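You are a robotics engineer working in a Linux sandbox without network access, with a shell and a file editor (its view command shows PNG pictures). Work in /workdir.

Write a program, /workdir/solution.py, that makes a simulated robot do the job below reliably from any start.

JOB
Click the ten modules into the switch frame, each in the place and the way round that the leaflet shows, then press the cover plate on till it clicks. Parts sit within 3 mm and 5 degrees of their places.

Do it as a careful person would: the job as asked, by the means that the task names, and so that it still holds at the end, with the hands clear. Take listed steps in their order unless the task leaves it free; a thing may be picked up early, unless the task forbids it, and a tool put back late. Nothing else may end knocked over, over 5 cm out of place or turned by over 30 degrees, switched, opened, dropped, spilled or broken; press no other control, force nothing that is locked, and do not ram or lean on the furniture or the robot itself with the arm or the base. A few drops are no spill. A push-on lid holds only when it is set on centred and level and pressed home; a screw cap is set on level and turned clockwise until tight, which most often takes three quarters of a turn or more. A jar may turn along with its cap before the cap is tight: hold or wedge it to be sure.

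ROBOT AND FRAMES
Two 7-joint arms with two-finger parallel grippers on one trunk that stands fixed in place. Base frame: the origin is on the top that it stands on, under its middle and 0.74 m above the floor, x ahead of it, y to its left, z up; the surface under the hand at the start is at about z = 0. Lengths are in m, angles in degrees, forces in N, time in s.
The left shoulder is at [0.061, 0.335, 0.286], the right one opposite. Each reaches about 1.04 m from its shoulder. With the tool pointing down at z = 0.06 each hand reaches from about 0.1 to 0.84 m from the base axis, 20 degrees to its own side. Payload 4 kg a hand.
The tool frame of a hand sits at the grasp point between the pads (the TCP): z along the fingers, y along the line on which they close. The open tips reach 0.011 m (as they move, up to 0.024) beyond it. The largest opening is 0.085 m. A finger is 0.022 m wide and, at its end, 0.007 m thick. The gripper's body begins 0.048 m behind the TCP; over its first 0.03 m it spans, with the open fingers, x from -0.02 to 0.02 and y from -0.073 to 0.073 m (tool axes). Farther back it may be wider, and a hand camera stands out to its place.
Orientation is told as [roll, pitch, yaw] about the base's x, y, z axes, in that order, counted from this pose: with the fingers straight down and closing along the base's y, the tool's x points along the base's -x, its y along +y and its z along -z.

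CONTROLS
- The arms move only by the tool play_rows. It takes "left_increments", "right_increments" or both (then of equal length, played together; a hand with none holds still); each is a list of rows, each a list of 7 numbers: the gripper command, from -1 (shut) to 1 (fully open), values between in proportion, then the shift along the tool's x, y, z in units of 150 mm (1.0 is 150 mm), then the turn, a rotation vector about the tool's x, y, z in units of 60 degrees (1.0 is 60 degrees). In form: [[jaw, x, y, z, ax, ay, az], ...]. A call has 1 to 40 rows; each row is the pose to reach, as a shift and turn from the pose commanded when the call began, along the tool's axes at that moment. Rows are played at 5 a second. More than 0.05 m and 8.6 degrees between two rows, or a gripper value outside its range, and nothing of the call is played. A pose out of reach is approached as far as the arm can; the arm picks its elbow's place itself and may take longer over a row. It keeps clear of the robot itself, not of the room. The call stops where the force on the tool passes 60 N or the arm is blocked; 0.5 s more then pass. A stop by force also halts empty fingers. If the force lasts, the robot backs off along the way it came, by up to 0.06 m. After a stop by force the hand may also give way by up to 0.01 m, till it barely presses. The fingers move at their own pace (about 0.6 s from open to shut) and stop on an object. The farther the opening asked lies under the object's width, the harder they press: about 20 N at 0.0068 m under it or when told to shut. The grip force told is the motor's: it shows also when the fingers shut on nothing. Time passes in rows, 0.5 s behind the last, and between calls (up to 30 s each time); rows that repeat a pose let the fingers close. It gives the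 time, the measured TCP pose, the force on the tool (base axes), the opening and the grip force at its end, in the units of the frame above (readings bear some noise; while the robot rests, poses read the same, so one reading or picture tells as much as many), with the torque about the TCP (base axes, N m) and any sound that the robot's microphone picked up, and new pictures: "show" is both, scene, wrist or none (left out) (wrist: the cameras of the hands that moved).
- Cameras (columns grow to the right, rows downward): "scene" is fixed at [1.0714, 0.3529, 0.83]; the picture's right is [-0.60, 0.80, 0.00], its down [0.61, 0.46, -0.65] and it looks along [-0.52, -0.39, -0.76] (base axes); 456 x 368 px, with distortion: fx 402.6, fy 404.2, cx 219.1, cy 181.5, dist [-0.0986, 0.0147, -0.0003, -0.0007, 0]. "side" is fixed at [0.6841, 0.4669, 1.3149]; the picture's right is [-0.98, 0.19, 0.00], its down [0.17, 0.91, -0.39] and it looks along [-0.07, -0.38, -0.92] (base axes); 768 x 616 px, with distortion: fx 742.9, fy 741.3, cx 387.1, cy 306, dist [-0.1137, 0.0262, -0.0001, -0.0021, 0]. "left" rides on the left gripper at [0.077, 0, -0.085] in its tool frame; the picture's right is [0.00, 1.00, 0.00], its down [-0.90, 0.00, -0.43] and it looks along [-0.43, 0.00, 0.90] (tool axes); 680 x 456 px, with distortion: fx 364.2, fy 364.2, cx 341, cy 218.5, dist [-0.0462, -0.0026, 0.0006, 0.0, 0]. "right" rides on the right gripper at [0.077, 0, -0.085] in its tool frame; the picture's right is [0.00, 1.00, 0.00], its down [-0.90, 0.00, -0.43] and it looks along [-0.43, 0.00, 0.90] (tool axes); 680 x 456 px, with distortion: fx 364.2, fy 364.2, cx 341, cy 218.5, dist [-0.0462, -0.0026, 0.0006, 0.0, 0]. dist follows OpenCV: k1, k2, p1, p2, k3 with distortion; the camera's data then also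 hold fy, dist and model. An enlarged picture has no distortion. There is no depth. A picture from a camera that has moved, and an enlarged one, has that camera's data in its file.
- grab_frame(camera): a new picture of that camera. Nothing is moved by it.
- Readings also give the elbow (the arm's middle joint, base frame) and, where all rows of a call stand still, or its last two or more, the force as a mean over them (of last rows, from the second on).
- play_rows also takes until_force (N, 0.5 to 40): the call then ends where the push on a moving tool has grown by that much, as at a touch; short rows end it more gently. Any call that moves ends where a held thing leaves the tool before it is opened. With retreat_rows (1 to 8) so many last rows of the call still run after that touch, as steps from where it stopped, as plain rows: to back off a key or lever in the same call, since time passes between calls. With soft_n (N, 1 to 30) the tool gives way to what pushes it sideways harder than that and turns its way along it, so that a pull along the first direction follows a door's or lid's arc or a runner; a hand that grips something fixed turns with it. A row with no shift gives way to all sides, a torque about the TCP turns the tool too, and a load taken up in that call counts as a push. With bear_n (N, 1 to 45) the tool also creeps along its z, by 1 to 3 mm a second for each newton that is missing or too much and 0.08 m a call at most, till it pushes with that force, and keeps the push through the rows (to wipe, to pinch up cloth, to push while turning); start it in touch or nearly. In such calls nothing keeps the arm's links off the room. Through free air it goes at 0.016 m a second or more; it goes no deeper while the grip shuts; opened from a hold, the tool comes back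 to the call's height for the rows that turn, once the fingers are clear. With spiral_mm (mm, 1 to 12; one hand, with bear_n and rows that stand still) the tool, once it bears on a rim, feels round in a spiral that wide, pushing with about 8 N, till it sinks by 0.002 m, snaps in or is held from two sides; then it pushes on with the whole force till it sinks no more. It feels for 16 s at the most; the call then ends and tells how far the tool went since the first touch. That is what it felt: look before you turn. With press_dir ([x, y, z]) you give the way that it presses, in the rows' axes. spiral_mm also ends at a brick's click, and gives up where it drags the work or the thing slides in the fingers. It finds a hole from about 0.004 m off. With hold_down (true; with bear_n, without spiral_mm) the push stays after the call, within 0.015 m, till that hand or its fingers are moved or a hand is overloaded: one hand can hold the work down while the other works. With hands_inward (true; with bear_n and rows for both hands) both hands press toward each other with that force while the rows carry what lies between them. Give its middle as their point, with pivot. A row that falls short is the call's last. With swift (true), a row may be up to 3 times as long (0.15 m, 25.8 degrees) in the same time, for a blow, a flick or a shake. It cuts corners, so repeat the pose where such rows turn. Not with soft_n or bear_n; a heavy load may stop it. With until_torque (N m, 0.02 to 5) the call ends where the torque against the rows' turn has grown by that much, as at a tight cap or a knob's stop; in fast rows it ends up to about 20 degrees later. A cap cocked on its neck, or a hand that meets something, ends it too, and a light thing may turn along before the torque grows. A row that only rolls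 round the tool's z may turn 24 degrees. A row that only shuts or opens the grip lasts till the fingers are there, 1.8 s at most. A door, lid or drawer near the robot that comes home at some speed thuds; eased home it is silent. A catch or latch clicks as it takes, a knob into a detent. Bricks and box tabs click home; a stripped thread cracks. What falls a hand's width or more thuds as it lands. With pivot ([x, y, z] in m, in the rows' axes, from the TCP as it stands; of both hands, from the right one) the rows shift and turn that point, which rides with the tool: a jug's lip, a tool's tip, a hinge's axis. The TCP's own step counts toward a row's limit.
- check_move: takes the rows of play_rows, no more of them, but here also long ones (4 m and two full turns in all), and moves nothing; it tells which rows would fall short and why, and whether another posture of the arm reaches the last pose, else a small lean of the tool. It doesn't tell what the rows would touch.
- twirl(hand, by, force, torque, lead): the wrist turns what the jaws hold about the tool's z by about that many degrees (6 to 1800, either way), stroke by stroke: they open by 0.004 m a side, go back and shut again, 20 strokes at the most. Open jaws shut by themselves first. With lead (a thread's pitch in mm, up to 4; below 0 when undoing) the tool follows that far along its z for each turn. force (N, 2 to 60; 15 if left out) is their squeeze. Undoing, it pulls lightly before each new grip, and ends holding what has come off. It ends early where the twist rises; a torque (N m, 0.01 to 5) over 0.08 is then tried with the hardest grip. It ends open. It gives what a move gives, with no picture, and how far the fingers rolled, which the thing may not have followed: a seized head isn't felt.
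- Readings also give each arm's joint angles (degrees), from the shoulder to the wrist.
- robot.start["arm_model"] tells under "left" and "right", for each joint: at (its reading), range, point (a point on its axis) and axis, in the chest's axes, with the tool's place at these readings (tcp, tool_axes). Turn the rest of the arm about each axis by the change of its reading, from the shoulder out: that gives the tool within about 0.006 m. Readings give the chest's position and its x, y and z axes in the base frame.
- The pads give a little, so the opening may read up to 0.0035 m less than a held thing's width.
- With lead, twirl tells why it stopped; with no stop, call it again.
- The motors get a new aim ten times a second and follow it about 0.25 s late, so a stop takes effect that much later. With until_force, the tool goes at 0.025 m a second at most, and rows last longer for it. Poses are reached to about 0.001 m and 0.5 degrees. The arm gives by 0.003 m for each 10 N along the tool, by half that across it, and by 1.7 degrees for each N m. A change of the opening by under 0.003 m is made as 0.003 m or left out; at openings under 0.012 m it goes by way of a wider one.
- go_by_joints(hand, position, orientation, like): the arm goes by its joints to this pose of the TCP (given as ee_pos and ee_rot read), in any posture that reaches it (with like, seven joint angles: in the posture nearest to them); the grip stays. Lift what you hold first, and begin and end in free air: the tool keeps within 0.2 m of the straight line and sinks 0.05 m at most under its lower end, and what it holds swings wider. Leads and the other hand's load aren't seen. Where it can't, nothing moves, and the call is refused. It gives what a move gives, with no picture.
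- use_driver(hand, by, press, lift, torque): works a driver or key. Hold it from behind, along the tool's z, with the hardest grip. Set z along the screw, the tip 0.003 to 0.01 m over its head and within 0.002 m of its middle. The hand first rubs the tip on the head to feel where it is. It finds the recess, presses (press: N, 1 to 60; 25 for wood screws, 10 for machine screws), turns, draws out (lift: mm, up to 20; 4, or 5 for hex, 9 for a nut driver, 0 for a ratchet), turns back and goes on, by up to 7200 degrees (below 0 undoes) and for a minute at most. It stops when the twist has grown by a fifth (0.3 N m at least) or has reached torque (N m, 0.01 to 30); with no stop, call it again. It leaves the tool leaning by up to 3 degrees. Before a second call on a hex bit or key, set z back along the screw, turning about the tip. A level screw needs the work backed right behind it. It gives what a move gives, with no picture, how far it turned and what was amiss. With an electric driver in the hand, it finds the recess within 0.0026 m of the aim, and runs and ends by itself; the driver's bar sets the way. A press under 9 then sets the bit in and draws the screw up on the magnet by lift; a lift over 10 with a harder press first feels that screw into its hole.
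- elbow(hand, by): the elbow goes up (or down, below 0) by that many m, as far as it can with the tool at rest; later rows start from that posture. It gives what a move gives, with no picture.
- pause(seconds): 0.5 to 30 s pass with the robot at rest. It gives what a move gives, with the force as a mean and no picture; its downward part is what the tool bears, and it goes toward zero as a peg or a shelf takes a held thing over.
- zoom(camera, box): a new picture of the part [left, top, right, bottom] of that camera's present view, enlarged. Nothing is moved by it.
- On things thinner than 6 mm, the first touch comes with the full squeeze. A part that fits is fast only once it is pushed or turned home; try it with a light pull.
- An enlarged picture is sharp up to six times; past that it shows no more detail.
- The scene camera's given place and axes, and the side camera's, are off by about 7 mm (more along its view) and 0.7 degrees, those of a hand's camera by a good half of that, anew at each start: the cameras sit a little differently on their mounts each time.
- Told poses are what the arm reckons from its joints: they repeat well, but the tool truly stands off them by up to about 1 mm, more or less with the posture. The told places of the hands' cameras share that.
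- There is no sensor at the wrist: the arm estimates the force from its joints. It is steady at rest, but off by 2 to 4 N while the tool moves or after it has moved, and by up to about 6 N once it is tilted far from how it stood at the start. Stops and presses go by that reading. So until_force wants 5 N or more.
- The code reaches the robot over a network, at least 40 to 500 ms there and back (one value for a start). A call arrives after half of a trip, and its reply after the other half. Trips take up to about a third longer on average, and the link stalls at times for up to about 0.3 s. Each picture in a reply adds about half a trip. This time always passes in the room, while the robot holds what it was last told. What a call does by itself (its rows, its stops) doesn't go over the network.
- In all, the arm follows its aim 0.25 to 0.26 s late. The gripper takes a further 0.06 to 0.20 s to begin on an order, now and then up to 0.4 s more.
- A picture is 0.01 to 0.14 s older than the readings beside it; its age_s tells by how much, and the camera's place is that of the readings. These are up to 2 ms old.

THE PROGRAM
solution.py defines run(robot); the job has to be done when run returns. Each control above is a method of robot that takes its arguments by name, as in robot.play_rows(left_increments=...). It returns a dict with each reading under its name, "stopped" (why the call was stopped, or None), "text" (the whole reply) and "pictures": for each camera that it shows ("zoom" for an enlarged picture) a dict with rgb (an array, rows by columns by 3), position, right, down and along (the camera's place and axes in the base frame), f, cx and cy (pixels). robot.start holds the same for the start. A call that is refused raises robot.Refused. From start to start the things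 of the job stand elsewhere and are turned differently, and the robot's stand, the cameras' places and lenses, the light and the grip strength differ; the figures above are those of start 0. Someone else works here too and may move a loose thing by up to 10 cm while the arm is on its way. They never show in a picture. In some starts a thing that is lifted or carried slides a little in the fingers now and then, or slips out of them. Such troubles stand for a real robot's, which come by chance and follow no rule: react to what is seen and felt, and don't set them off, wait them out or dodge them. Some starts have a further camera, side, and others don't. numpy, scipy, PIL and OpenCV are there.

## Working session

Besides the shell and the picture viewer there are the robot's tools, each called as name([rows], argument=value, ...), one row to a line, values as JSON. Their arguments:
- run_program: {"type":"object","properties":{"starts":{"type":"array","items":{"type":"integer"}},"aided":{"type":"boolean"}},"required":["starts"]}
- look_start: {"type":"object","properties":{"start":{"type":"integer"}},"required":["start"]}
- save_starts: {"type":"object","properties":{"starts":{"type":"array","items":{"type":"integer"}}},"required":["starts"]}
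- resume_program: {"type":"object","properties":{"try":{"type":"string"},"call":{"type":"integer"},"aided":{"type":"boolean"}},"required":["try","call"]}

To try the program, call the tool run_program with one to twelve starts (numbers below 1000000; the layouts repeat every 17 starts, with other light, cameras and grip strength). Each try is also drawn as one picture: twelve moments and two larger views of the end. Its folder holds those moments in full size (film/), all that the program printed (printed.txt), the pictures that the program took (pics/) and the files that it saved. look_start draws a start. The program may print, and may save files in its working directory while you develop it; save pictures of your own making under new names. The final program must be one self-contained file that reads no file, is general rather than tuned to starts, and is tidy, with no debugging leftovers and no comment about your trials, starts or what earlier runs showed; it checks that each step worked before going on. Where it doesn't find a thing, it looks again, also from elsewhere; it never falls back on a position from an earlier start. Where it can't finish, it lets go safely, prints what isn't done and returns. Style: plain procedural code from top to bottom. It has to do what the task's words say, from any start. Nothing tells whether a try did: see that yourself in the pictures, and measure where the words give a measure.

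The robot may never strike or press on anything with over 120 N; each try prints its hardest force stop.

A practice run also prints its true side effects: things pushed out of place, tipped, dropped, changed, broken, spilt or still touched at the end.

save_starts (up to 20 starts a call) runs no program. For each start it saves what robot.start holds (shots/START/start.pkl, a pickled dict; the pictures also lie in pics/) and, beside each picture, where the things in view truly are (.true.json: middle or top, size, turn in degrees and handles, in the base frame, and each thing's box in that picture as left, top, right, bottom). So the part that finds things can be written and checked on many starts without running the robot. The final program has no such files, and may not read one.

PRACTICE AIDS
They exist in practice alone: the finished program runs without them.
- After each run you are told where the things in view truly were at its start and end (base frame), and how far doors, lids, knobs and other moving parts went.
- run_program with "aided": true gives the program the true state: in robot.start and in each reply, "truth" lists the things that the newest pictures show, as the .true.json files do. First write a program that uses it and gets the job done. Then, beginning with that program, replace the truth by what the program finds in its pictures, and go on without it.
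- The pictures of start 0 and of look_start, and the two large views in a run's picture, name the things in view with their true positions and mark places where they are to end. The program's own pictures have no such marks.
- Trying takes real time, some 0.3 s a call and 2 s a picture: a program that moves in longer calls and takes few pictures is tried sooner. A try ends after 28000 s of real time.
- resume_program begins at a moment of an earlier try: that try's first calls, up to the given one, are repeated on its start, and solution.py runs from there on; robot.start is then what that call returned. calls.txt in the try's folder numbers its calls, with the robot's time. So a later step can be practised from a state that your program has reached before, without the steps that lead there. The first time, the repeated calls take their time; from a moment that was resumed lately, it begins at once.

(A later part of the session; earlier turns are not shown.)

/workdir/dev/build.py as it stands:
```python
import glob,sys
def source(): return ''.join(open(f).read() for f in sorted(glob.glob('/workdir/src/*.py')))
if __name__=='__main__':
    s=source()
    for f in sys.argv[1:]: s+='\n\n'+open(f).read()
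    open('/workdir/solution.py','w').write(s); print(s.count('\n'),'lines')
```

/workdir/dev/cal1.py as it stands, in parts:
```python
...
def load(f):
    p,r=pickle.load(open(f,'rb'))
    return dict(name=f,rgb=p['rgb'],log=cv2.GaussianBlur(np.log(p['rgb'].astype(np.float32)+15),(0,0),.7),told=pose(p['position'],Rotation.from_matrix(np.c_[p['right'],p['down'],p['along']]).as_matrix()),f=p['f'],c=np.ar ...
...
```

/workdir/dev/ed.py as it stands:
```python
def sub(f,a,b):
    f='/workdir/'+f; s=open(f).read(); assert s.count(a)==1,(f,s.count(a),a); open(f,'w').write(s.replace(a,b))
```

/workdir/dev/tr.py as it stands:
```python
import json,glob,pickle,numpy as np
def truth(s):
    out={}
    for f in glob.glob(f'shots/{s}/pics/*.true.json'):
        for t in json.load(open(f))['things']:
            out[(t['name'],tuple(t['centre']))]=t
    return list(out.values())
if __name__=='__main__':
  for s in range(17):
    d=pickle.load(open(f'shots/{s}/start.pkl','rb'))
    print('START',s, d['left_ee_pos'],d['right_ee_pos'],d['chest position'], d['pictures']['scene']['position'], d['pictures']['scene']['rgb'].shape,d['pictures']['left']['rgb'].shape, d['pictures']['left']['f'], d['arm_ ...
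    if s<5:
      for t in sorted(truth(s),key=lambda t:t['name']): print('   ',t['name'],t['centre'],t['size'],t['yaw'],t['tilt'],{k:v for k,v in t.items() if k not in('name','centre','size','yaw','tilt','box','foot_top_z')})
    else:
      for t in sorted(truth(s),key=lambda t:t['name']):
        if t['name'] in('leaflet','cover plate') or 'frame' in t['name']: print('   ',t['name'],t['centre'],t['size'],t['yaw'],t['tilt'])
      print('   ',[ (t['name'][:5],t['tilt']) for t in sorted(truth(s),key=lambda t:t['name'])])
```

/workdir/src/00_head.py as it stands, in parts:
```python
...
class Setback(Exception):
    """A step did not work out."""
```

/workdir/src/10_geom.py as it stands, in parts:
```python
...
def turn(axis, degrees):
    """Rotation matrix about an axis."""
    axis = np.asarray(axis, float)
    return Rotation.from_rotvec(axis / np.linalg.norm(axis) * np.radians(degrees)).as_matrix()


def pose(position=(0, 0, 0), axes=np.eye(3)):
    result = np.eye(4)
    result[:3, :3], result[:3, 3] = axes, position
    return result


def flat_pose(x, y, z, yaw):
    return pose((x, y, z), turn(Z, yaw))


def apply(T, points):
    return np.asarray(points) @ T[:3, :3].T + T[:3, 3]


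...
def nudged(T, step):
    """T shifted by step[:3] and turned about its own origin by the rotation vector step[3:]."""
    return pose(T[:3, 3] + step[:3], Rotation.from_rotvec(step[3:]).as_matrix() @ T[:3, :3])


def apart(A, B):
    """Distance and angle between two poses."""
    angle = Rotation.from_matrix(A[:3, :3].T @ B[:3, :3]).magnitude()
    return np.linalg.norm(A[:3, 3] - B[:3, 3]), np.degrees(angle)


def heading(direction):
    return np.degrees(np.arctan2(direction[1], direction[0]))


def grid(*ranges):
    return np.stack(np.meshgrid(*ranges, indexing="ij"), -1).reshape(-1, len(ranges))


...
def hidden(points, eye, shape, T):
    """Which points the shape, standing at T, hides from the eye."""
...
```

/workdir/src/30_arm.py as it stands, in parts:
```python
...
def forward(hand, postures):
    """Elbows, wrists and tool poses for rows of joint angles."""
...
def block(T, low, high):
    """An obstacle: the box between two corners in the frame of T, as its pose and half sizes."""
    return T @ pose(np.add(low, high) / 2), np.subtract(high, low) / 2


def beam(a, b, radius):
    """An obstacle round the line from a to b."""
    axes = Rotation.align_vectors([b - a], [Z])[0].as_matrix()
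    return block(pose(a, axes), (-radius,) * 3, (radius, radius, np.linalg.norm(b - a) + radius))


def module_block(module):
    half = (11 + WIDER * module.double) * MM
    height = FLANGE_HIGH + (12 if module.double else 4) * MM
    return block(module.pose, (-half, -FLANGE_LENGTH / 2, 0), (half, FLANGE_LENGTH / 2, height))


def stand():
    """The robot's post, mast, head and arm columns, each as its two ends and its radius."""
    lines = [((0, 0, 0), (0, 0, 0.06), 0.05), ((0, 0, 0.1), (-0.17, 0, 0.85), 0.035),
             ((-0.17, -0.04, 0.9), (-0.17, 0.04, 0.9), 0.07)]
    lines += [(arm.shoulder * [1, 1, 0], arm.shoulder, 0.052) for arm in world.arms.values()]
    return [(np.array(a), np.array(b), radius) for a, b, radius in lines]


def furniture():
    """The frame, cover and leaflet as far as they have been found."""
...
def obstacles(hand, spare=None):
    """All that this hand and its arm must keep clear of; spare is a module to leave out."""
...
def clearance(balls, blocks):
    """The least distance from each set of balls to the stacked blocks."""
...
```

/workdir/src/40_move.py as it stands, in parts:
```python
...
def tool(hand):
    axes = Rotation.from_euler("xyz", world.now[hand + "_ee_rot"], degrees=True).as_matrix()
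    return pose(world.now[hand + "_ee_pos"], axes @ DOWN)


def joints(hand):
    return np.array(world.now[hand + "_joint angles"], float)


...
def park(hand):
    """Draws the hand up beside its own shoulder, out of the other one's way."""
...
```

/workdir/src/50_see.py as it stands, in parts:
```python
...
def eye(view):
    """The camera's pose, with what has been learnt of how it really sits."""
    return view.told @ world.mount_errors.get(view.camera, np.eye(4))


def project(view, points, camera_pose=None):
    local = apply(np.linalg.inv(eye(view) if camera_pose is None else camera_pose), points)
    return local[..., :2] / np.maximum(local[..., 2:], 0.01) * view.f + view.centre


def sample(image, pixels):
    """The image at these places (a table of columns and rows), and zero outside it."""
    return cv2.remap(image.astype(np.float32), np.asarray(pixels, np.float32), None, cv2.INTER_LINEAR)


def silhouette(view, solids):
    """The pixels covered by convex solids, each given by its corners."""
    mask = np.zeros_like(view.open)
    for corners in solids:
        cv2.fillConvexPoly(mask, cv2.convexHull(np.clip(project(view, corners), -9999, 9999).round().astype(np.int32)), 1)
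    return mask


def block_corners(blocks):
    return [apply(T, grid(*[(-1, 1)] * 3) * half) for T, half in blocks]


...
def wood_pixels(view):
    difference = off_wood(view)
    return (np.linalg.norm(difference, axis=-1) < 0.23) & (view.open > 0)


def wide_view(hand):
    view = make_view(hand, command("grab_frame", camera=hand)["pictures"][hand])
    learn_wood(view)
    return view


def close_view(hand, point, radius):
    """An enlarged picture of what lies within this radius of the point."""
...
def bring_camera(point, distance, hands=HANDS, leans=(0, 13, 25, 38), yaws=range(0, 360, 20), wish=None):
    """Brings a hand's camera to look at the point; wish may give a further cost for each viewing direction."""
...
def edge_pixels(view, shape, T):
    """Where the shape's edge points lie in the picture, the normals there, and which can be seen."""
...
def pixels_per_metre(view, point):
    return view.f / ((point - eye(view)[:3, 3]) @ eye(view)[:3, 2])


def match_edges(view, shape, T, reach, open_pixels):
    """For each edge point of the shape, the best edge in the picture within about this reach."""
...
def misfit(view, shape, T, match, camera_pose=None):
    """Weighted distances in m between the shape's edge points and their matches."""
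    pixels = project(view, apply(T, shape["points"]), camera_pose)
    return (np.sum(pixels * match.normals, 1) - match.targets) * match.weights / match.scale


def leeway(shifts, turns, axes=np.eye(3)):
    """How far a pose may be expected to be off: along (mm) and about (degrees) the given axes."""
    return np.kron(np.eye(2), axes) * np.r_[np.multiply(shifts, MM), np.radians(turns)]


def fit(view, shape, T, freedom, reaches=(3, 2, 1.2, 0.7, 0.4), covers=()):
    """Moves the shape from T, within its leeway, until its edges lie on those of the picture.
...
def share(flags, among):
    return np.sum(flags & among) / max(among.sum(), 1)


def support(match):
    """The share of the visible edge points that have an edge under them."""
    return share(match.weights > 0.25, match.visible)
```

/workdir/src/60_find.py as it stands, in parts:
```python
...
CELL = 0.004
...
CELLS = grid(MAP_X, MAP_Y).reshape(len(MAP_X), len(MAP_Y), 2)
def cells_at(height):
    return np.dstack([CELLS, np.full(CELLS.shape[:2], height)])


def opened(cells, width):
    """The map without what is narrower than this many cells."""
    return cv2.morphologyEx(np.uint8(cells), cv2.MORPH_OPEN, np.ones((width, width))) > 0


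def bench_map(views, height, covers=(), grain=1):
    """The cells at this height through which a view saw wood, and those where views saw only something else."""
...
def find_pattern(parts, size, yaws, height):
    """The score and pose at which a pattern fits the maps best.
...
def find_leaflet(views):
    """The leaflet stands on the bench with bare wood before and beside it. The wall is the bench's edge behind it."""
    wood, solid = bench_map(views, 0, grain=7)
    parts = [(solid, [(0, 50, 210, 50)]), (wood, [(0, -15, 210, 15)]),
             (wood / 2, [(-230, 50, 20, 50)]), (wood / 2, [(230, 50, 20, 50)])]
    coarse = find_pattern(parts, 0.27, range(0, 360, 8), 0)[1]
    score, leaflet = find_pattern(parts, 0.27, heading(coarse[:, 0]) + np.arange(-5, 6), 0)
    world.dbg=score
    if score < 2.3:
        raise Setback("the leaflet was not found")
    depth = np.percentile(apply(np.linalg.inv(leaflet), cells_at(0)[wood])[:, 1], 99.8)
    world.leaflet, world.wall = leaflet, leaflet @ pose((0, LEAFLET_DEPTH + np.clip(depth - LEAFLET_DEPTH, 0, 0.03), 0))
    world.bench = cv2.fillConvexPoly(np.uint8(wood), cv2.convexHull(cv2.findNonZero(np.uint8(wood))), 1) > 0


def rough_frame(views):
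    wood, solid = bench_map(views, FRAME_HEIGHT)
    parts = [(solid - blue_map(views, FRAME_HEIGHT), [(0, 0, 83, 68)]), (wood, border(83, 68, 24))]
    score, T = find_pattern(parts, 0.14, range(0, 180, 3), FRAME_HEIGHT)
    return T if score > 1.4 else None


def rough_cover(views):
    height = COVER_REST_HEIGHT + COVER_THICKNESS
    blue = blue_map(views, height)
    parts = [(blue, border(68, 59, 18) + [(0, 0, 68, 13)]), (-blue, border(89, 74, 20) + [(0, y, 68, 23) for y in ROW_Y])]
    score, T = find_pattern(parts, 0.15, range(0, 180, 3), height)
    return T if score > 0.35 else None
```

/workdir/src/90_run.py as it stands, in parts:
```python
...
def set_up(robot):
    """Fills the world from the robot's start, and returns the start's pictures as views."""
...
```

```bash
cd /workdir && python3 - <<'E'
import sys; sys.path.insert(0,'dev')
from ed import sub
s=open('src/60_find.py').read()
a=s.index('    wood, solid = bench_map(views, 0, grain=7)'); b=s.index('def rough_frame')
s=s[:a]+'''    wood, solid = bench_map(views, 0, grain=6)
    foot = [(solid, [(0, 10, 210, 10)]), (wood, [(0, -10, 210, 10)])]
    rest = [(solid, [(0, 60, 210, 40)]), (wood / 2, [(-230, 50, 20, 50)]), (wood / 2, [(230, 50, 20, 50)])]
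    coarse = find_pattern(foot + rest, 0.27, range(0, 360, 6), 0)[1]
    near = np.linalg.norm(CELLS - coarse[:2, 3], axis=2) < 0.3
    parts = [(3 * near * layer, boxes) for layer, boxes in foot] + rest
    score, leaflet = find_pattern(parts, 0.27, heading(coarse[:, 0]) + np.arange(-14, 15), 0)
    world.dbg = score
    if score < 6:
        raise Setback("the leaflet was not found")
    _, labels, stats, _ = cv2.connectedComponentsWithStats(np.uint8(opened(wood, 12)))
    bench = np.uint8(labels == 1 + stats[1:, cv2.CC_STAT_AREA].argmax())
    walls = [leaflet @ pose(axes=turn(Z, yaw)) for yaw in range(-3, 4)]
    depth, wall = min(((apply(np.linalg.inv(T), cells_at(0)[bench > 0])[:, 1].max(), T) for T in walls),
                      key=lambda choice: choice[0])
    world.leaflet, world.wall = leaflet, wall @ pose((0, np.clip(depth, LEAFLET_DEPTH, LEAFLET_DEPTH + 0.03), 0))
    world.bench = cv2.fillConvexPoly(bench, cv2.convexHull(cv2.findNonZero(bench)), 1) > 0


'''+s[b:]
open('src/60_find.py','w').write(s)
E
cat > dev/t_map.py <<'E'
import sys,pickle,time,glob
from build import source
from tr import truth
exec(compile(source(),'src','exec'))
S=[int(a) for a in sys.argv[1:]] or sorted(int(d.split('/')[-1]) for d in glob.glob('shots/*'))
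for s in S:
  o=[]
  for noside in (1,0):
    st=pickle.load(open(f'shots/{s}/start.pkl','rb'))
    if noside: st['pictures'].pop('side',None)
    V=set_up(SimpleNamespace(start=st)); T={t['name']:t for t in truth(s)}
    try: find_leaflet(V); L=world.leaflet@pose([0,.0965,0]); o+=['%4d %4d %3d wall y %.3f %4d sc %.1f'%(*(L[:2,3]-T['leaflet']['centre'][:2])*1e3,(heading(L[:,0])-T['leaflet']['yaw']+180)%360-180,world.wall[1,3],heading(-world.wall[:,0]),world.dbg)]
    except Setback as x: o+=[str(x)]
  print(s,' | '.join(o))
E
python3 dev/t_map.py
```

```text
0   28   -2   0 wall y -0.461    0 sc 7.5 |   13   -2   1 wall y -0.468    0 sc 7.6
1    4    1   0 wall y -0.458    0 sc 7.1 |    4    1   0 wall y -0.460    0 sc 7.1
2    0   -7   0 wall y -0.443   -1 sc 7.5 |    1   -7   0 wall y -0.443    0 sc 7.8
3    6    0   0 wall y -0.453    2 sc 7.8 |    8   -4   0 wall y -0.465    0 sc 7.6
4    3    1  -1 wall y -0.455    1 sc 7.7 |    3    1  -1 wall y -0.460    0 sc 7.7
5   19    0 179 wall y -0.221  179 sc 7.4 |    0    2   0 wall y -0.464    0 sc 7.6
6   20    1   0 wall y -0.464    0 sc 7.3 |   20   -2   0 wall y -0.464    0 sc 7.6
7  -12   -3   0 wall y -0.444   -3 sc 7.4 |  -10   -3   1 wall y -0.464    0 sc 7.8
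8   13  -13   1 wall y -0.470    0 sc 7.4 |    9  -13   1 wall y -0.481    1 sc 7.5
9    2  -14   0 wall y -0.480    0 sc 7.6 |    2  -14   0 wall y -0.483    0 sc 7.6
10   13   -6   1 wall y -0.449    4 sc 7.6 |    1   -6   1 wall y -0.464    1 sc 7.6
11    5  -24   1 wall y -0.461    4 sc 7.6 |    5  -24   1 wall y -0.477    2 sc 7.6
12    4    7   0 wall y -0.440    1 sc 7.7 |    5    0   1 wall y -0.449    4 sc 7.6
13    9   -3   1 wall y -0.464   -1 sc 7.7 |   13   -3   1 wall y -0.464   -1 sc 7.8
14  -13   -2  -1 wall y -0.465    1 sc 7.3 |  -13   -2  -1 wall y -0.465    1 sc 7.3
15   -3  -10   0 wall y -0.472   -1 sc 7.8 |   -3  -10   0 wall y -0.472   -1 sc 7.8
16   11    6   0 wall y -0.092   46 sc 7.7 |   15    6   0 wall y -0.096   45 sc 7.7
17    5   -6   1 wall y -0.470    1 sc 7.8 |    5   -6   1 wall y -0.470    1 sc 7.8
18  -19   -7   0 wall y -0.468    0 sc 7.5 |  -15  -11   0 wall y -0.476    0 sc 7.6
19    1   -3   0 wall y -0.438    4 sc 7.9 |    1   -3   0 wall y -0.439    0 sc 7.9
30   13  -15   1 wall y -0.484   -1 sc 7.7 |   13  -15   1 wall y -0.484   -1 sc 7.8
33   17   -2  -5 wall y -0.111   42 sc 6.9 |   14   -5  -4 wall y -0.112   43 sc 7.0
34   -3   -1   0 wall y -0.446    2 sc 7.7 |   -3   -1   0 wall y -0.460    0 sc 7.7
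35   24    4   0 wall y -0.443    3 sc 7.3 |   12   -7   0 wall y -0.476    0 sc 7.5
50    2   -2   0 wall y -0.108   45 sc 7.4 |    7   -1   0 wall y -0.106   45 sc 7.4
1000   -3    5   0 wall y -0.454    1 sc 7.6 |   -3    5   0 wall y -0.460    0 sc 7.6
1001    8   -6   0 wall y -0.449   -1 sc 7.7 |    8   -6   0 wall y -0.452   -1 sc 7.7
1002   12    0  -2 wall y -0.104   44 sc 7.2 |   12    0  -2 wall y -0.104   44 sc 7.4
54321    1  -22   1 wall y -0.481    1 sc 7.7 |    1  -22   1 wall y -0.483    1 sc 7.7
```

```bash
cd /workdir && python3 - <<'E'
import sys; sys.path.insert(0,'dev')
from ed import sub
sub('src/60_find.py','''    rest = [(solid, [(0, 60, 210, 40)]), (wood / 2, [(-230, 50, 20, 50)]), (wood / 2, [(230, 50, 20, 50)])]
''','''    rest = [(solid, [(0, 60, 210, 40)]), (wood, [(0, -100, 160, 60)]),
            (wood / 2, [(-230, 50, 20, 50)]), (wood / 2, [(230, 50, 20, 50)])]
''')
sub('src/60_find.py','''    world.dbg = score
    if score < 6:''','''    if score < 6.8:''')
s=open('src/50_see.py').read()
s+='''

def search(view, guesses, radius, cell, covers=()):
    """Shifts each guess (shape, pose) sideways by up to the radius to where its edges fit best.

    Returns the score and the pose for each.
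    """
    zoom = 1 / (cell * pixels_per_metre(view, guesses[0][1][:3, 3]))
    small, open_pixels = (cv2.resize(image, None, fx=zoom, fy=zoom, interpolation=cv2.INTER_AREA)
                          for image in (view.log, np.float32(view.open & ~silhouette(view, covers))))
    dx, dy = cv2.Sobel(small, -1, 1, 0), cv2.Sobel(small, -1, 0, 1)
    reach = int(radius / cell)
    layers = []
    for angle in np.arange(8) * np.pi / 8:
        across, along = (np.linalg.norm(dx * np.cos(a) + dy * np.sin(a), axis=2) for a in (angle, angle + np.pi / 2))
        layer = np.sqrt(np.clip(across - along - 0.08, 0, 1)) * open_pixels
        layers.append(np.pad(cv2.GaussianBlur(cv2.dilate(layer, np.ones((2, 2))), (0, 0), 0.8), reach))
    windows = sliding_window_view(np.float32(layers), (2 * reach + 1,) * 2, axis=(1, 2))
    results = []
    for shape, T in guesses:
        pixels, normals, visible = edge_pixels(view, shape, T)
        columns, rows = np.clip(pixels[visible] * zoom, 0, np.subtract(small.shape[1::-1], 1)).round().astype(int).T
        slants = np.round(np.arctan2(normals[visible, 1], normals[visible, 0]) * 8 / np.pi).astype(int) % 8
        scores = windows[slants, rows, columns].mean(0)
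        shift = np.subtract(np.unravel_index(scores.argmax(), scores.shape)[::-1], reach) / zoom
        ray = eye(view)[:3, :3] @ np.append((project(view, T[:3, 3]) + shift - view.centre) / view.f, 1)
        place = eye(view)[:3, 3] + ray * (T[2, 3] - eye(view)[2, 3]) / ray[2]
        results.append((scores.max(), pose(place, T[:3, :3])))
    return results
'''
open('src/50_see.py','w').write(s)
E
cat > src/62_survey.py <<'E'


# ---------------------------------------------------------------- the survey

def cells_in(blocks, margin):
    """The map cells under these blocks or within the margin of them."""
    mask = np.zeros(CELLS.shape[:2], np.uint8)
    for corners in block_corners([(T, half + margin) for T, half in blocks]):
        indices = ((corners[:, :2] - CELLS[0, 0]) / CELL).round().astype(np.int32)
        cv2.fillConvexPoly(mask, cv2.convexHull(np.ascontiguousarray(indices[:, ::-1])), 1)
    return mask > 0


def work_area():
    """The cells of the bench that a hand can reach."""
    reach = np.min([np.linalg.norm(CELLS - arm.shoulder[:2], axis=2) for arm in world.arms.values()], 0)
    taken = [block(world.wall, (-2, -0.03, 0), (2, 1, 0)),
             block(world.leaflet, (-LEAFLET_WIDTH / 2, 0, 0), (LEAFLET_WIDTH / 2, LEAFLET_DEPTH, 0))]
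    taken += [beam(a, b, radius) for a, b, radius in stand() if a[2] == 0]
    return (cv2.erode(np.uint8(world.bench), np.ones((5, 5))) > 0) & (reach < 0.98) & (CELLS[..., 0] > 0) & ~cells_in(taken, 0.008)


def survey(unseen, distance=0.45):
    """Wide views from above until these cells of the map have been seen."""
    views = []
    while unseen.sum() > 150 and len(views) < 10:
        crowd = cv2.GaussianBlur(np.float32(unseen), (0, 0), 0.1 / CELL) * unseen
        aim = cells_at(0).reshape(-1, 3)[crowd.argmax()]
        unseen = unseen & (np.linalg.norm(CELLS - aim[:2], axis=2) > 0.06)
        try:
            view = wide_view(bring_camera(aim, distance))
        except Setback:
            continue
        camera = eye(view)[:3, 3]
        steep = np.linalg.norm(CELLS - camera[:2], axis=2) < 0.95 * camera[2]
        open_pixels = view.open & ~silhouette(view, block_corners(furniture()))
        seen = steep & (sample(open_pixels, project(view, cells_at(0))) > 0.99)
        unseen = opened(unseen & ~seen, 4)
        views.append(view)
    return views


def find_flat_part(view, shape, guess, radius):
    """The pose of the frame or cover near a rough guess, or None."""
    turns = [guess @ pose(axes=turn(Z, yaw)) for yaw in range(0, 180, 2)]
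    _, T = max(search(view, [(shape, T) for T in turns], radius, 2 * MM), key=lambda result: result[0])
    T, match = fit(view, shape, T, leeway((5, 5, 5), (1, 1, 3)), reaches=(4, 3, 2, 1.2, 0.7, 0.4))
    return T if support(match) > 0.5 and match.visible.sum() > 60 else None


def levelled(T, height):
    return flat_pose(T[0, 3], T[1, 3], height, heading(T[:, 0]))


def calibrate(hand, guess):
    """Looks at the frame from several sides, and finds how the camera sits on the hand and where the frame is."""
    sights = []
    inward = heading(guess[:3, 3] - world.arms[hand].shoulder)
    for distance, lean, side in ((0.36, 13, 0), (0.24, 25, 90), (0.22, 45, 0), (0.24, 25, -90), (0.24, 13, 180)):
        try:
            bring_camera(guess[:3, 3], distance, [hand], (lean, lean - 13, lean + 13), inward + side + np.arange(-40, 41, 10),
                         wish=lambda along: 3 * np.linalg.norm(along - turn(Z, inward + side) @ turn(Y, -lean) @ -Z))
        except Setback:
            continue
        view = close_view(hand, guess[:3, 3], 0.12)
        T = find_flat_part(view, FRAME, guess, 0.04)
        if T is not None:
            sights.append((view, match_edges(view, FRAME, T, 0.5 * MM, view.open)))
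            guess = levelled(T, FRAME_HEIGHT)
    if len(sights) < 3:
        raise Setback("the frame was not seen well enough")
    frame_freedom, mount_freedom = leeway((20, 20, 0.1), (0, 0, 5)), leeway((4, 4, 4), (0.7, 0.7, 0.7))

    def residuals(x):
        frame, error = nudged(guess, frame_freedom @ x[:6]), nudged(pose(), mount_freedom @ x[6:])
        return np.concatenate([misfit(view, FRAME, frame, match, view.told @ error) / (2 * MM) for view, match in sights] + [x])

    x = least_squares(residuals, np.zeros(12)).x
    world.mount_errors[hand] = nudged(pose(), mount_freedom @ x[6:])
    return nudged(guess, frame_freedom @ x[:6]), [view for view, _ in sights]


def with_label_in_front(frame, views):
    """The frame's pose turned so that its label, a pale strip on the board, lies toward -y."""
    pale = []
    for side in (-1, 1):
        points = apply(frame, grid(np.arange(-45, 46, 3), side * np.arange(74, 81, 2), [(BOARD_HEIGHT - FRAME_HEIGHT) / MM]) * MM)
        flags = []
        for view in views:
            pixels = [project(view, points)]
            visible = (sample(view.open, pixels)[0] > 0.99) & ~hidden(points, eye(view)[:3, 3], FRAME, frame)
            flags += list(sample(wood_pixels(view), pixels)[0][visible] < 0.5)
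        pale.append(np.mean(flags) if flags else 0)
    if abs(pale[0] - pale[1]) < 0.2:
        raise Setback("the frame's label was not found")
    return frame if pale[0] > pale[1] else frame @ pose(axes=turn(Z, 180))


def find_cover(views):
    guess = rough_cover(views)
    if guess is not None:
        for leans in ((13, 25, 38), (38, 50)):
            hand = bring_camera(guess[:3, 3], 0.33, leans=leans)
            T = find_flat_part(close_view(hand, guess[:3, 3], 0.14), COVER, guess, 0.04)
            if T is not None:
                return levelled(T, T[2, 3])
    raise Setback("the cover was not found")


def blobs(views):
    """What stands on the bench beside the known things, as blocks."""
    known = furniture()[:1] + furniture()[2:] + [module_block(module) for module in world.modules]
    _, solid = bench_map(views, 0.012, block_corners([(T, half + 0.003) for T, half in known]))
    solid = opened(solid & work_area() & ~cells_in(furniture(), 0), 3)
    count, labels = cv2.connectedComponents(np.uint8(solid))
    found = []
    for label in range(1, count):
        middle, size, yaw = cv2.minAreaRect(np.float32(CELLS[labels == label]))
        if np.sum(labels == label) >= 20:
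            half = np.array(size) / 2 + CELL
            found.append(block(flat_pose(*middle, 0, yaw), (*-half, 0), (*half, 0.04)))
    return found


def judge_module(view, shape, T, match):
    """How well a module at T explains the picture: edges all round it, no wood inside, and wood outside."""
    mask = silhouette(view, [apply(T, corners) for corners in shape["corners"]])
    sides = [sample(mask, [match.pixels + side * 0.8 * MM * match.scale * match.normals])[0] > 0.5 for side in (-1, 1)]
    rim = match.visible & (sides[0] != sides[1])
    round_it = np.mean(np.minimum(match.weights[rim] / 0.6, 1)) if rim.sum() > 12 else 0
    depth = cv2.distanceTransform(mask, cv2.DIST_L2, 3) - cv2.distanceTransform(1 - mask, cv2.DIST_L2, 3)
    depth, wood = depth / match.scale / MM, wood_pixels(view)
    inside = share(wood, (depth > 1) & (view.open > 0))
    outside = share(wood, (depth < -1) & (depth > -4) & (view.open > 0))
    return round_it - 2 * inside, 0.5 * outside + 0.3 * support(match)


def find_module(view, point, radius=0.025):
    """The module that lies within the radius of this point of the bench, or None."""
    states = [(double, way, flat_pose(*point[:2], 0, yaw) @ rest) for (double, way), rest in REST.items()
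              for yaw in range(0, 180 if way in ("upright", "face") else 360, 8)]
    covers = block_corners(furniture()[:1] + furniture()[2:])
    results = search(view, [(MODULE[double], T) for double, _, T in states], radius, 1.2 * MM, covers)
    tried, choices = [], []
    for index in np.argsort([-score for score, _ in results]):
        (double, way, _), T = states[index], results[index][1]
        if len(tried) < 16 and not any(state == (double, way) and apart(T, other)[1] < 20 for state, other in tried):
            tried.append(((double, way), T))
            T, match = fit(view, MODULE[double], T, leeway((3, 3, 0.5), (0.2, 0.2, 5)), covers=covers)
            likeness, bonus = judge_module(view, MODULE[double], T, match)
            usual = way == "upright" or (way == "side" and not double)
            choices.append((likeness + bonus + 0.08 * usual, likeness, SimpleNamespace(
                pose=T, double=double, way=way, kind=None, slot=None, failures=0)))
    _, likeness, module = max(choices, key=lambda choice: choice[0])
    return module if likeness > 0.62 else None


def middle_of(module):
    return apply(module.pose, Z * FLANGE_HIGH / 2)


def find_modules(views):
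    """Looks closely at each unknown thing in these views; what is no module counts as clutter."""
    world.clutter = blobs(views)
    waiting = [thing for thing in world.clutter if thing[1].max() < 0.06]
    hand = None
    while waiting:
        distances = [np.linalg.norm((T[:3, 3] - tool(hand)[:3, 3])[:2]) if hand else 0 for T, _ in waiting]
        thing = waiting.pop(np.argmin(distances))
        point = thing[0][:3, 3] * [1, 1, 0.6]
        if not (hand and sees(hand, point)):
            hand = bring_camera(point, 0.36)
        module = find_module(close_view(hand, point, 0.055), point)
        if module and all(np.linalg.norm(middle_of(module) - middle_of(other)) > 0.018 for other in world.modules):
            world.modules.append(module)
            world.clutter = [other for other in world.clutter if other is not thing]


def sees(hand, point):
    """Whether the hand's camera, where it is now, has a steep and open view of the point."""
    camera = world.cameras[hand]
    T = tool(hand) @ camera.mount
    local, ray = apply(np.linalg.inv(T), point), T[:3, 3] - point
    pixel = local[:2] / local[2] * camera.f + camera.centre
    line = np.linspace([*point + 0.2 * ray, 0.035], [*point + 0.9 * ray, 0.01], 12)
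    return (local[2] > 0 and ray[2] > 0.8 * np.linalg.norm(ray) and np.all(pixel > 60) and pixel[0] < camera.size[0] - 60
            and pixel[1] < camera.centre[1] + 30 and clearance(line, obstacles(hand)) > 0)
E
cat > dev/log.py <<'E'
import pickle, time as _time, functools, traceback, sys
DEV = SimpleNamespace(n=0, out=open('calls.pk', 'wb') if __name__ != 'replay' else None, k=0, dir='.')
def _pack(r):
    r = dict(r); r['pictures'] = {c: dict(p, rgb=cv2.imencode('.png', p['rgb'], [cv2.IMWRITE_PNG_COMPRESSION, 1])[1]) for c, p in (r.get('pictures') or {}).items()}
    return r
def L(*a): print('[%d %.0fs]' % (DEV.n, world.now['t']), *a)
def P(T): return '(%.1f %.1f %.1f | %.1f %.1f)' % (*T[:3, 3] * 1e3, heading(T[:, 0]) if abs(T[2, 0]) < .7 else heading(T[:, 1]) - 90, np.degrees(np.arccos(np.clip(abs(T[2, 2]), 0, 1))))
_command = command
def command(name, **a):
    try: r = _command(name, **a)
    except Setback as e:
        L('REFUSED', e)
        if DEV.out: pickle.dump((name, a, str(e)), DEV.out)
        raise
    DEV.n += 1
    if DEV.out: pickle.dump((name, a, _pack(r)), DEV.out); DEV.out.flush()
    extra = [l for l in r['text'].split('\n') if not l.startswith(('t:', 'left', 'right', 'chest'))]
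    if name not in ('zoom', 'grab_frame') and (extra or r['stopped']): L(name, r['stopped'] and r['stopped'][:70], [e[:90] for e in extra if not e.startswith('stopped')])
    return r
def show(view, items, tag):
    im = np.uint8(np.clip(view.rgb[:, :, ::-1] * (110 / np.median(view.rgb.max(2))) ** .7, 0, 255)); im[view.open == 0] //= 2
    for shape, T, m in items:
        px, _, vis = edge_pixels(view, shape, T)
        for k, u in enumerate(px):
            if (m.visible if m else vis)[k]: cv2.circle(im, u.round().astype(int).tolist(), 1, (0, 255, 0) if m is None or m.weights[k] > .25 else (0, 0, 255), -1)
    DEV.k += 1; cv2.imwrite('%s/v%03d_%d_%s.jpg' % (DEV.dir, DEV.n, DEV.k, tag), im)
def checkpoint(tag):
    w = {k: v for k, v in vars(world).items() if k != 'robot'}
    pickle.dump(w, open('%s/w%03d_%s.pk' % (DEV.dir, DEV.n, tag), 'wb'))
def wrap(name, after):
    f = globals()[name]
    def g(*a, **k):
        try: r = f(*a, **k)
        except Setback as e: L(name, 'SETBACK', e); raise
        after(r, *a, **k); return r
    globals()[name] = g
def _fm(r, view, point, *a, **k):
    L('module near', point[:2].round(3), r and (r.double, r.way, (middle_of(r) * 1e3).round(1), P(r.pose)), 'judged', sorted(DEV.j, key=lambda x: -x[0] - x[1])[:3]); DEV.j = []
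    show(view, [(MODULE[r.double], r.pose, None)] if r else [], 'mod')
DEV.j = []
wrap('judge_module', lambda r, *a: DEV.j.append(tuple(round(float(x), 2) for x in r)))
wrap('find_module', _fm)
def _ff(r, view, shape, *a):
    m = r is not None and match_edges(view, shape, r, .0005, view.open); L('flat', r is not None and (P(r), round(support(m), 2))); show(view, [(shape, r, m)] if m else [], 'flat')
wrap('find_flat_part', _ff)
wrap('calibrate', lambda r, h, g: L('cal', h, P(r[0]), (world.mount_errors[h][:3, 3] * 1e3).round(2), Rotation.from_matrix(world.mount_errors[h][:3, :3]).as_rotvec(degrees=True).round(2)))
wrap('wide_view', lambda r, h: show(r, [], 'wide'))
wrap('plan_way', lambda r, h, goal, *a, **k: len(r) > 1 and L('vias', len(r) - 1))
wrap('travel', lambda r, h, T, q, *a, **k: DEV.verbose and L('travel', h, P(T), 'q', q.round(), 'dq', np.abs(joints(h) - q).max().round(1)))
DEV.verbose = True
def begin(robot):
    if DEV.out: pickle.dump(('start', {}, _pack(robot.start)), DEV.out)
E
cat > dev/x1.py <<'E'
def run(robot):
    begin(robot)
    start_views = set_up(robot)
    find_leaflet(start_views)
    for hand in HANDS: park(hand)
    views = survey(work_area())
    find_leaflet(views + start_views)
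    frame = rough_frame(views); L('rough', P(frame)); world.frame = frame
    found = [calibrate(hand, frame) for hand in HANDS]
    world.frame = with_label_in_front(found[0][0], found[0][1] + found[1][1] + views); L('frame', P(world.frame))
    find_leaflet(views + found[0][1] + found[1][1]); L('leaflet', P(world.leaflet), P(world.wall))
    world.cover = find_cover(views)
    find_modules(views)
    L(len(world.modules), [(T[:2, 3].round(3), h.round(3)) for T, h in world.clutter])
    checkpoint('found')
E
python3 dev/build.py dev/log.py dev/x1.py && cat > /tmp/q.py <<'E'
import sys; sys.path.insert(0,'dev')
import pickle,time
from build import source
exec(compile(source(),'src','exec'))
# dry run with an ideal robot: kinematics and planning only
class R:
    Refused=KeyError
    def go_by_joints(s,hand,position,orientation,like):
        T=forward(hand,np.array(like))[2][0]; print(hand,np.round(position,3),np.round(orientation),np.round(like),'fk err',round(np.linalg.norm(T[:3,3]-position),4))
        return {hand+'_ee_pos':position,hand+'_ee_rot':orientation,hand+'_joint angles':like,'stopped':None}
    def grab_frame(s,camera):
        p=dict(s.start['pictures'][camera]); C=tool(camera)@world.cameras[camera].mount
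        p.update(position=C[:3,3],right=C[:3,0],down=C[:3,1],along=C[:3,2]); return {'pictures':{camera:p}}
for s in (5,16):
    r=R(); r.start=pickle.load(open(f'shots/{s}/start.pkl','rb')); V=set_up(r); find_leaflet(V)
    for h in HANDS: print(apart(forward(h,joints(h))[2][0],tool(h)))
    t=time.time()
    for h in HANDS: park(h)
    survey(work_area()); print(time.time()-t)
E
python3 /tmp/q.py
```

```text
1068 lines
(np.float64(0.007276512654630683), np.float64(0.050210037532981866))
(np.float64(0.012802056554475326), np.float64(0.07571342180327545))
left [0.33  0.41  0.406] [ 0.  0. 90.] [-52.  -5. -31.  93.  -3.  92. 111.] fk err 0.0
right [ 0.33  -0.25   0.406] [ 0.  0. 90.] [  52.   -5.   31.   93.    3.   92. -111.] fk err 0.0
left [0.416 0.118 0.345] [ -0.  18. 100.] [ -5.   8. -28.  95. -13.  69.  62.] fk err 0.0
left [0.33  0.41  0.406] [  0.   0. 135.] [-52.  -5. -31.  93.  -3.  92.  66.] fk err 0.0
right [ 0.749 -0.286  0.301] [ -0. -19.  40.] [   0.   45.    6.   44.  -18.   77. -134.] fk err 0.0
right [ 0.248 -0.231  0.346] [ -0.  19. 100.] [  21.   -7.  -24.  108.   12.   89. -126.] fk err 0.0
right [ 0.33  -0.25   0.406] [ 0.  0. 90.] [ -19.   -5.  -31.   93.   -3.   92. -102.] fk err 0.0
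left [0.767 0.176 0.301] [ -0. -20.  20.] [ 10.  52. -29.  32.  36.  85. 136.] fk err 0.0
left [0.33  0.41  0.406] [ 0.  0. 45.] [ 19.  -5.  31.  93.   3.  92. 147.] fk err 0.0
right [ 0.674 -0.076  0.529] [-50. -48. 104.] [-12.  16. -27.  80. -45.  36. -84.] fk err 0.0
right [ 0.864 -0.161  0.498] [  7. -63.  -8.] [   1.   39.  -41.   54. -112.  -45.  -55.] fk err 0.0
right [ 0.786 -0.252  0.301] [ -0. -19. -20.] [   3.   53.  -29.   31. -145.  -84.  -38.] fk err 0.0
right [ 0.91  -0.201  0.353] [-45. -45.  51.] [   1.   47.  -30.   60. -105.  -34.  -29.] fk err 0.0
right [ 0.66  -0.142  0.523] [-63.  10. 133.] [ -8.  10. -13.  88. -52.  36. -15.] fk err 0.0
right [ 0.33  -0.33   0.406] [  0.   0. 180.] [-28.  -7. -24.  94.  -3.  92.   4.] fk err 0.0
left [0.212 0.306 0.345] [-0. 18. 40.] [  8. -11.  14. 112.  -8.  94. 146.] fk err 0.0
left [0.613 0.396 0.345] [ -0.  18. 120.] [-12.  30.   8.  62. -22.  85.  81.] fk err 0.0
left [0.33  0.49  0.406] [  0.   0. 135.] [60. -3. 87. 88.  3. 92. 72.] fk err 0.0
right [ 0.761 -0.242  0.301] [ -0. -19. -40.] [ 10.  52. -17.  30.  30.  88. 123.] fk err 0.0
right [ 0.098 -0.1    0.346] [-0. 19. -0.] [ 27.  -6. -29. 107. -18.  89. 127.] fk err 0.0
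right [ 0.16  -0.211  0.301] [  -0.  -19. -120.] [ 17.  -6. -33. 116.   0.  88.  10.] fk err 0.0
2.7384376525878906
(np.float64(0.012717459662618587), np.float64(0.07773060578003398))
(np.float64(0.00841885706260997), np.float64(0.04016476421829428))
left [0.33  0.49  0.406] [0. 0. 0.] [  58.    3.   93.   88.   -3.   92. -145.] fk err 0.0
right [ 0.33  -0.25   0.406] [  0.   0. -45.] [-19.  -5. -31.  93.  -3.  92. 123.] fk err 0.0
left [0.612 0.49  0.345] [   0.   18. -100.] [  4.  33.  23.  59.   4.  82. -66.] fk err 0.0
left [0.217 0.03  0.345] [  0.  18. 140.] [ 47.  -8. -20. 110.   6.  62. -29.] fk err 0.0
left [0.628 0.254 0.415] [ 20. -21. -84.] [  4.  20.   9.  70. -23.  71. -91.] fk err 0.0
left [0.587 0.787 0.301] [  0. -20.  20.] [ -33.   45.   32.   47.  -34.   76. -143.] fk err 0.0
left [0.33  0.49  0.406] [0. 0. 0.] [  58.    3.   93.   88.   -3.   92. -145.] fk err 0.0
right [ 0.32  -0.288  0.347] [  0.   5. -60.] [-31.  -6. -31. 104.  -8.  84. 122.] fk err 0.0
right [ 0.33  -0.25   0.406] [  0.   0. -45.] [-19.  -5. -31.  93.  -3.  92. 123.] fk err 0.0
left [0.202 0.46  0.345] [ 0. 18.  0.] [  82.   11.  121.  107.    3.   93. -139.] fk err 0.0
left [0.703 0.304 0.301] [  0. -20. -20.] [  17.   37.   37.   64.  -34.   69. -141.] fk err 0.0
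left [0.5   0.802 0.345] [   0.   18. -100.] [-39.  37.   7.  51.   7.  78. -37.] fk err 0.0
left [0.795 0.304 0.301] [  0. -20. -20.] [  11.   55.   51.   32.  -51.   86. -147.] fk err 0.0
1.4891505241394043
```

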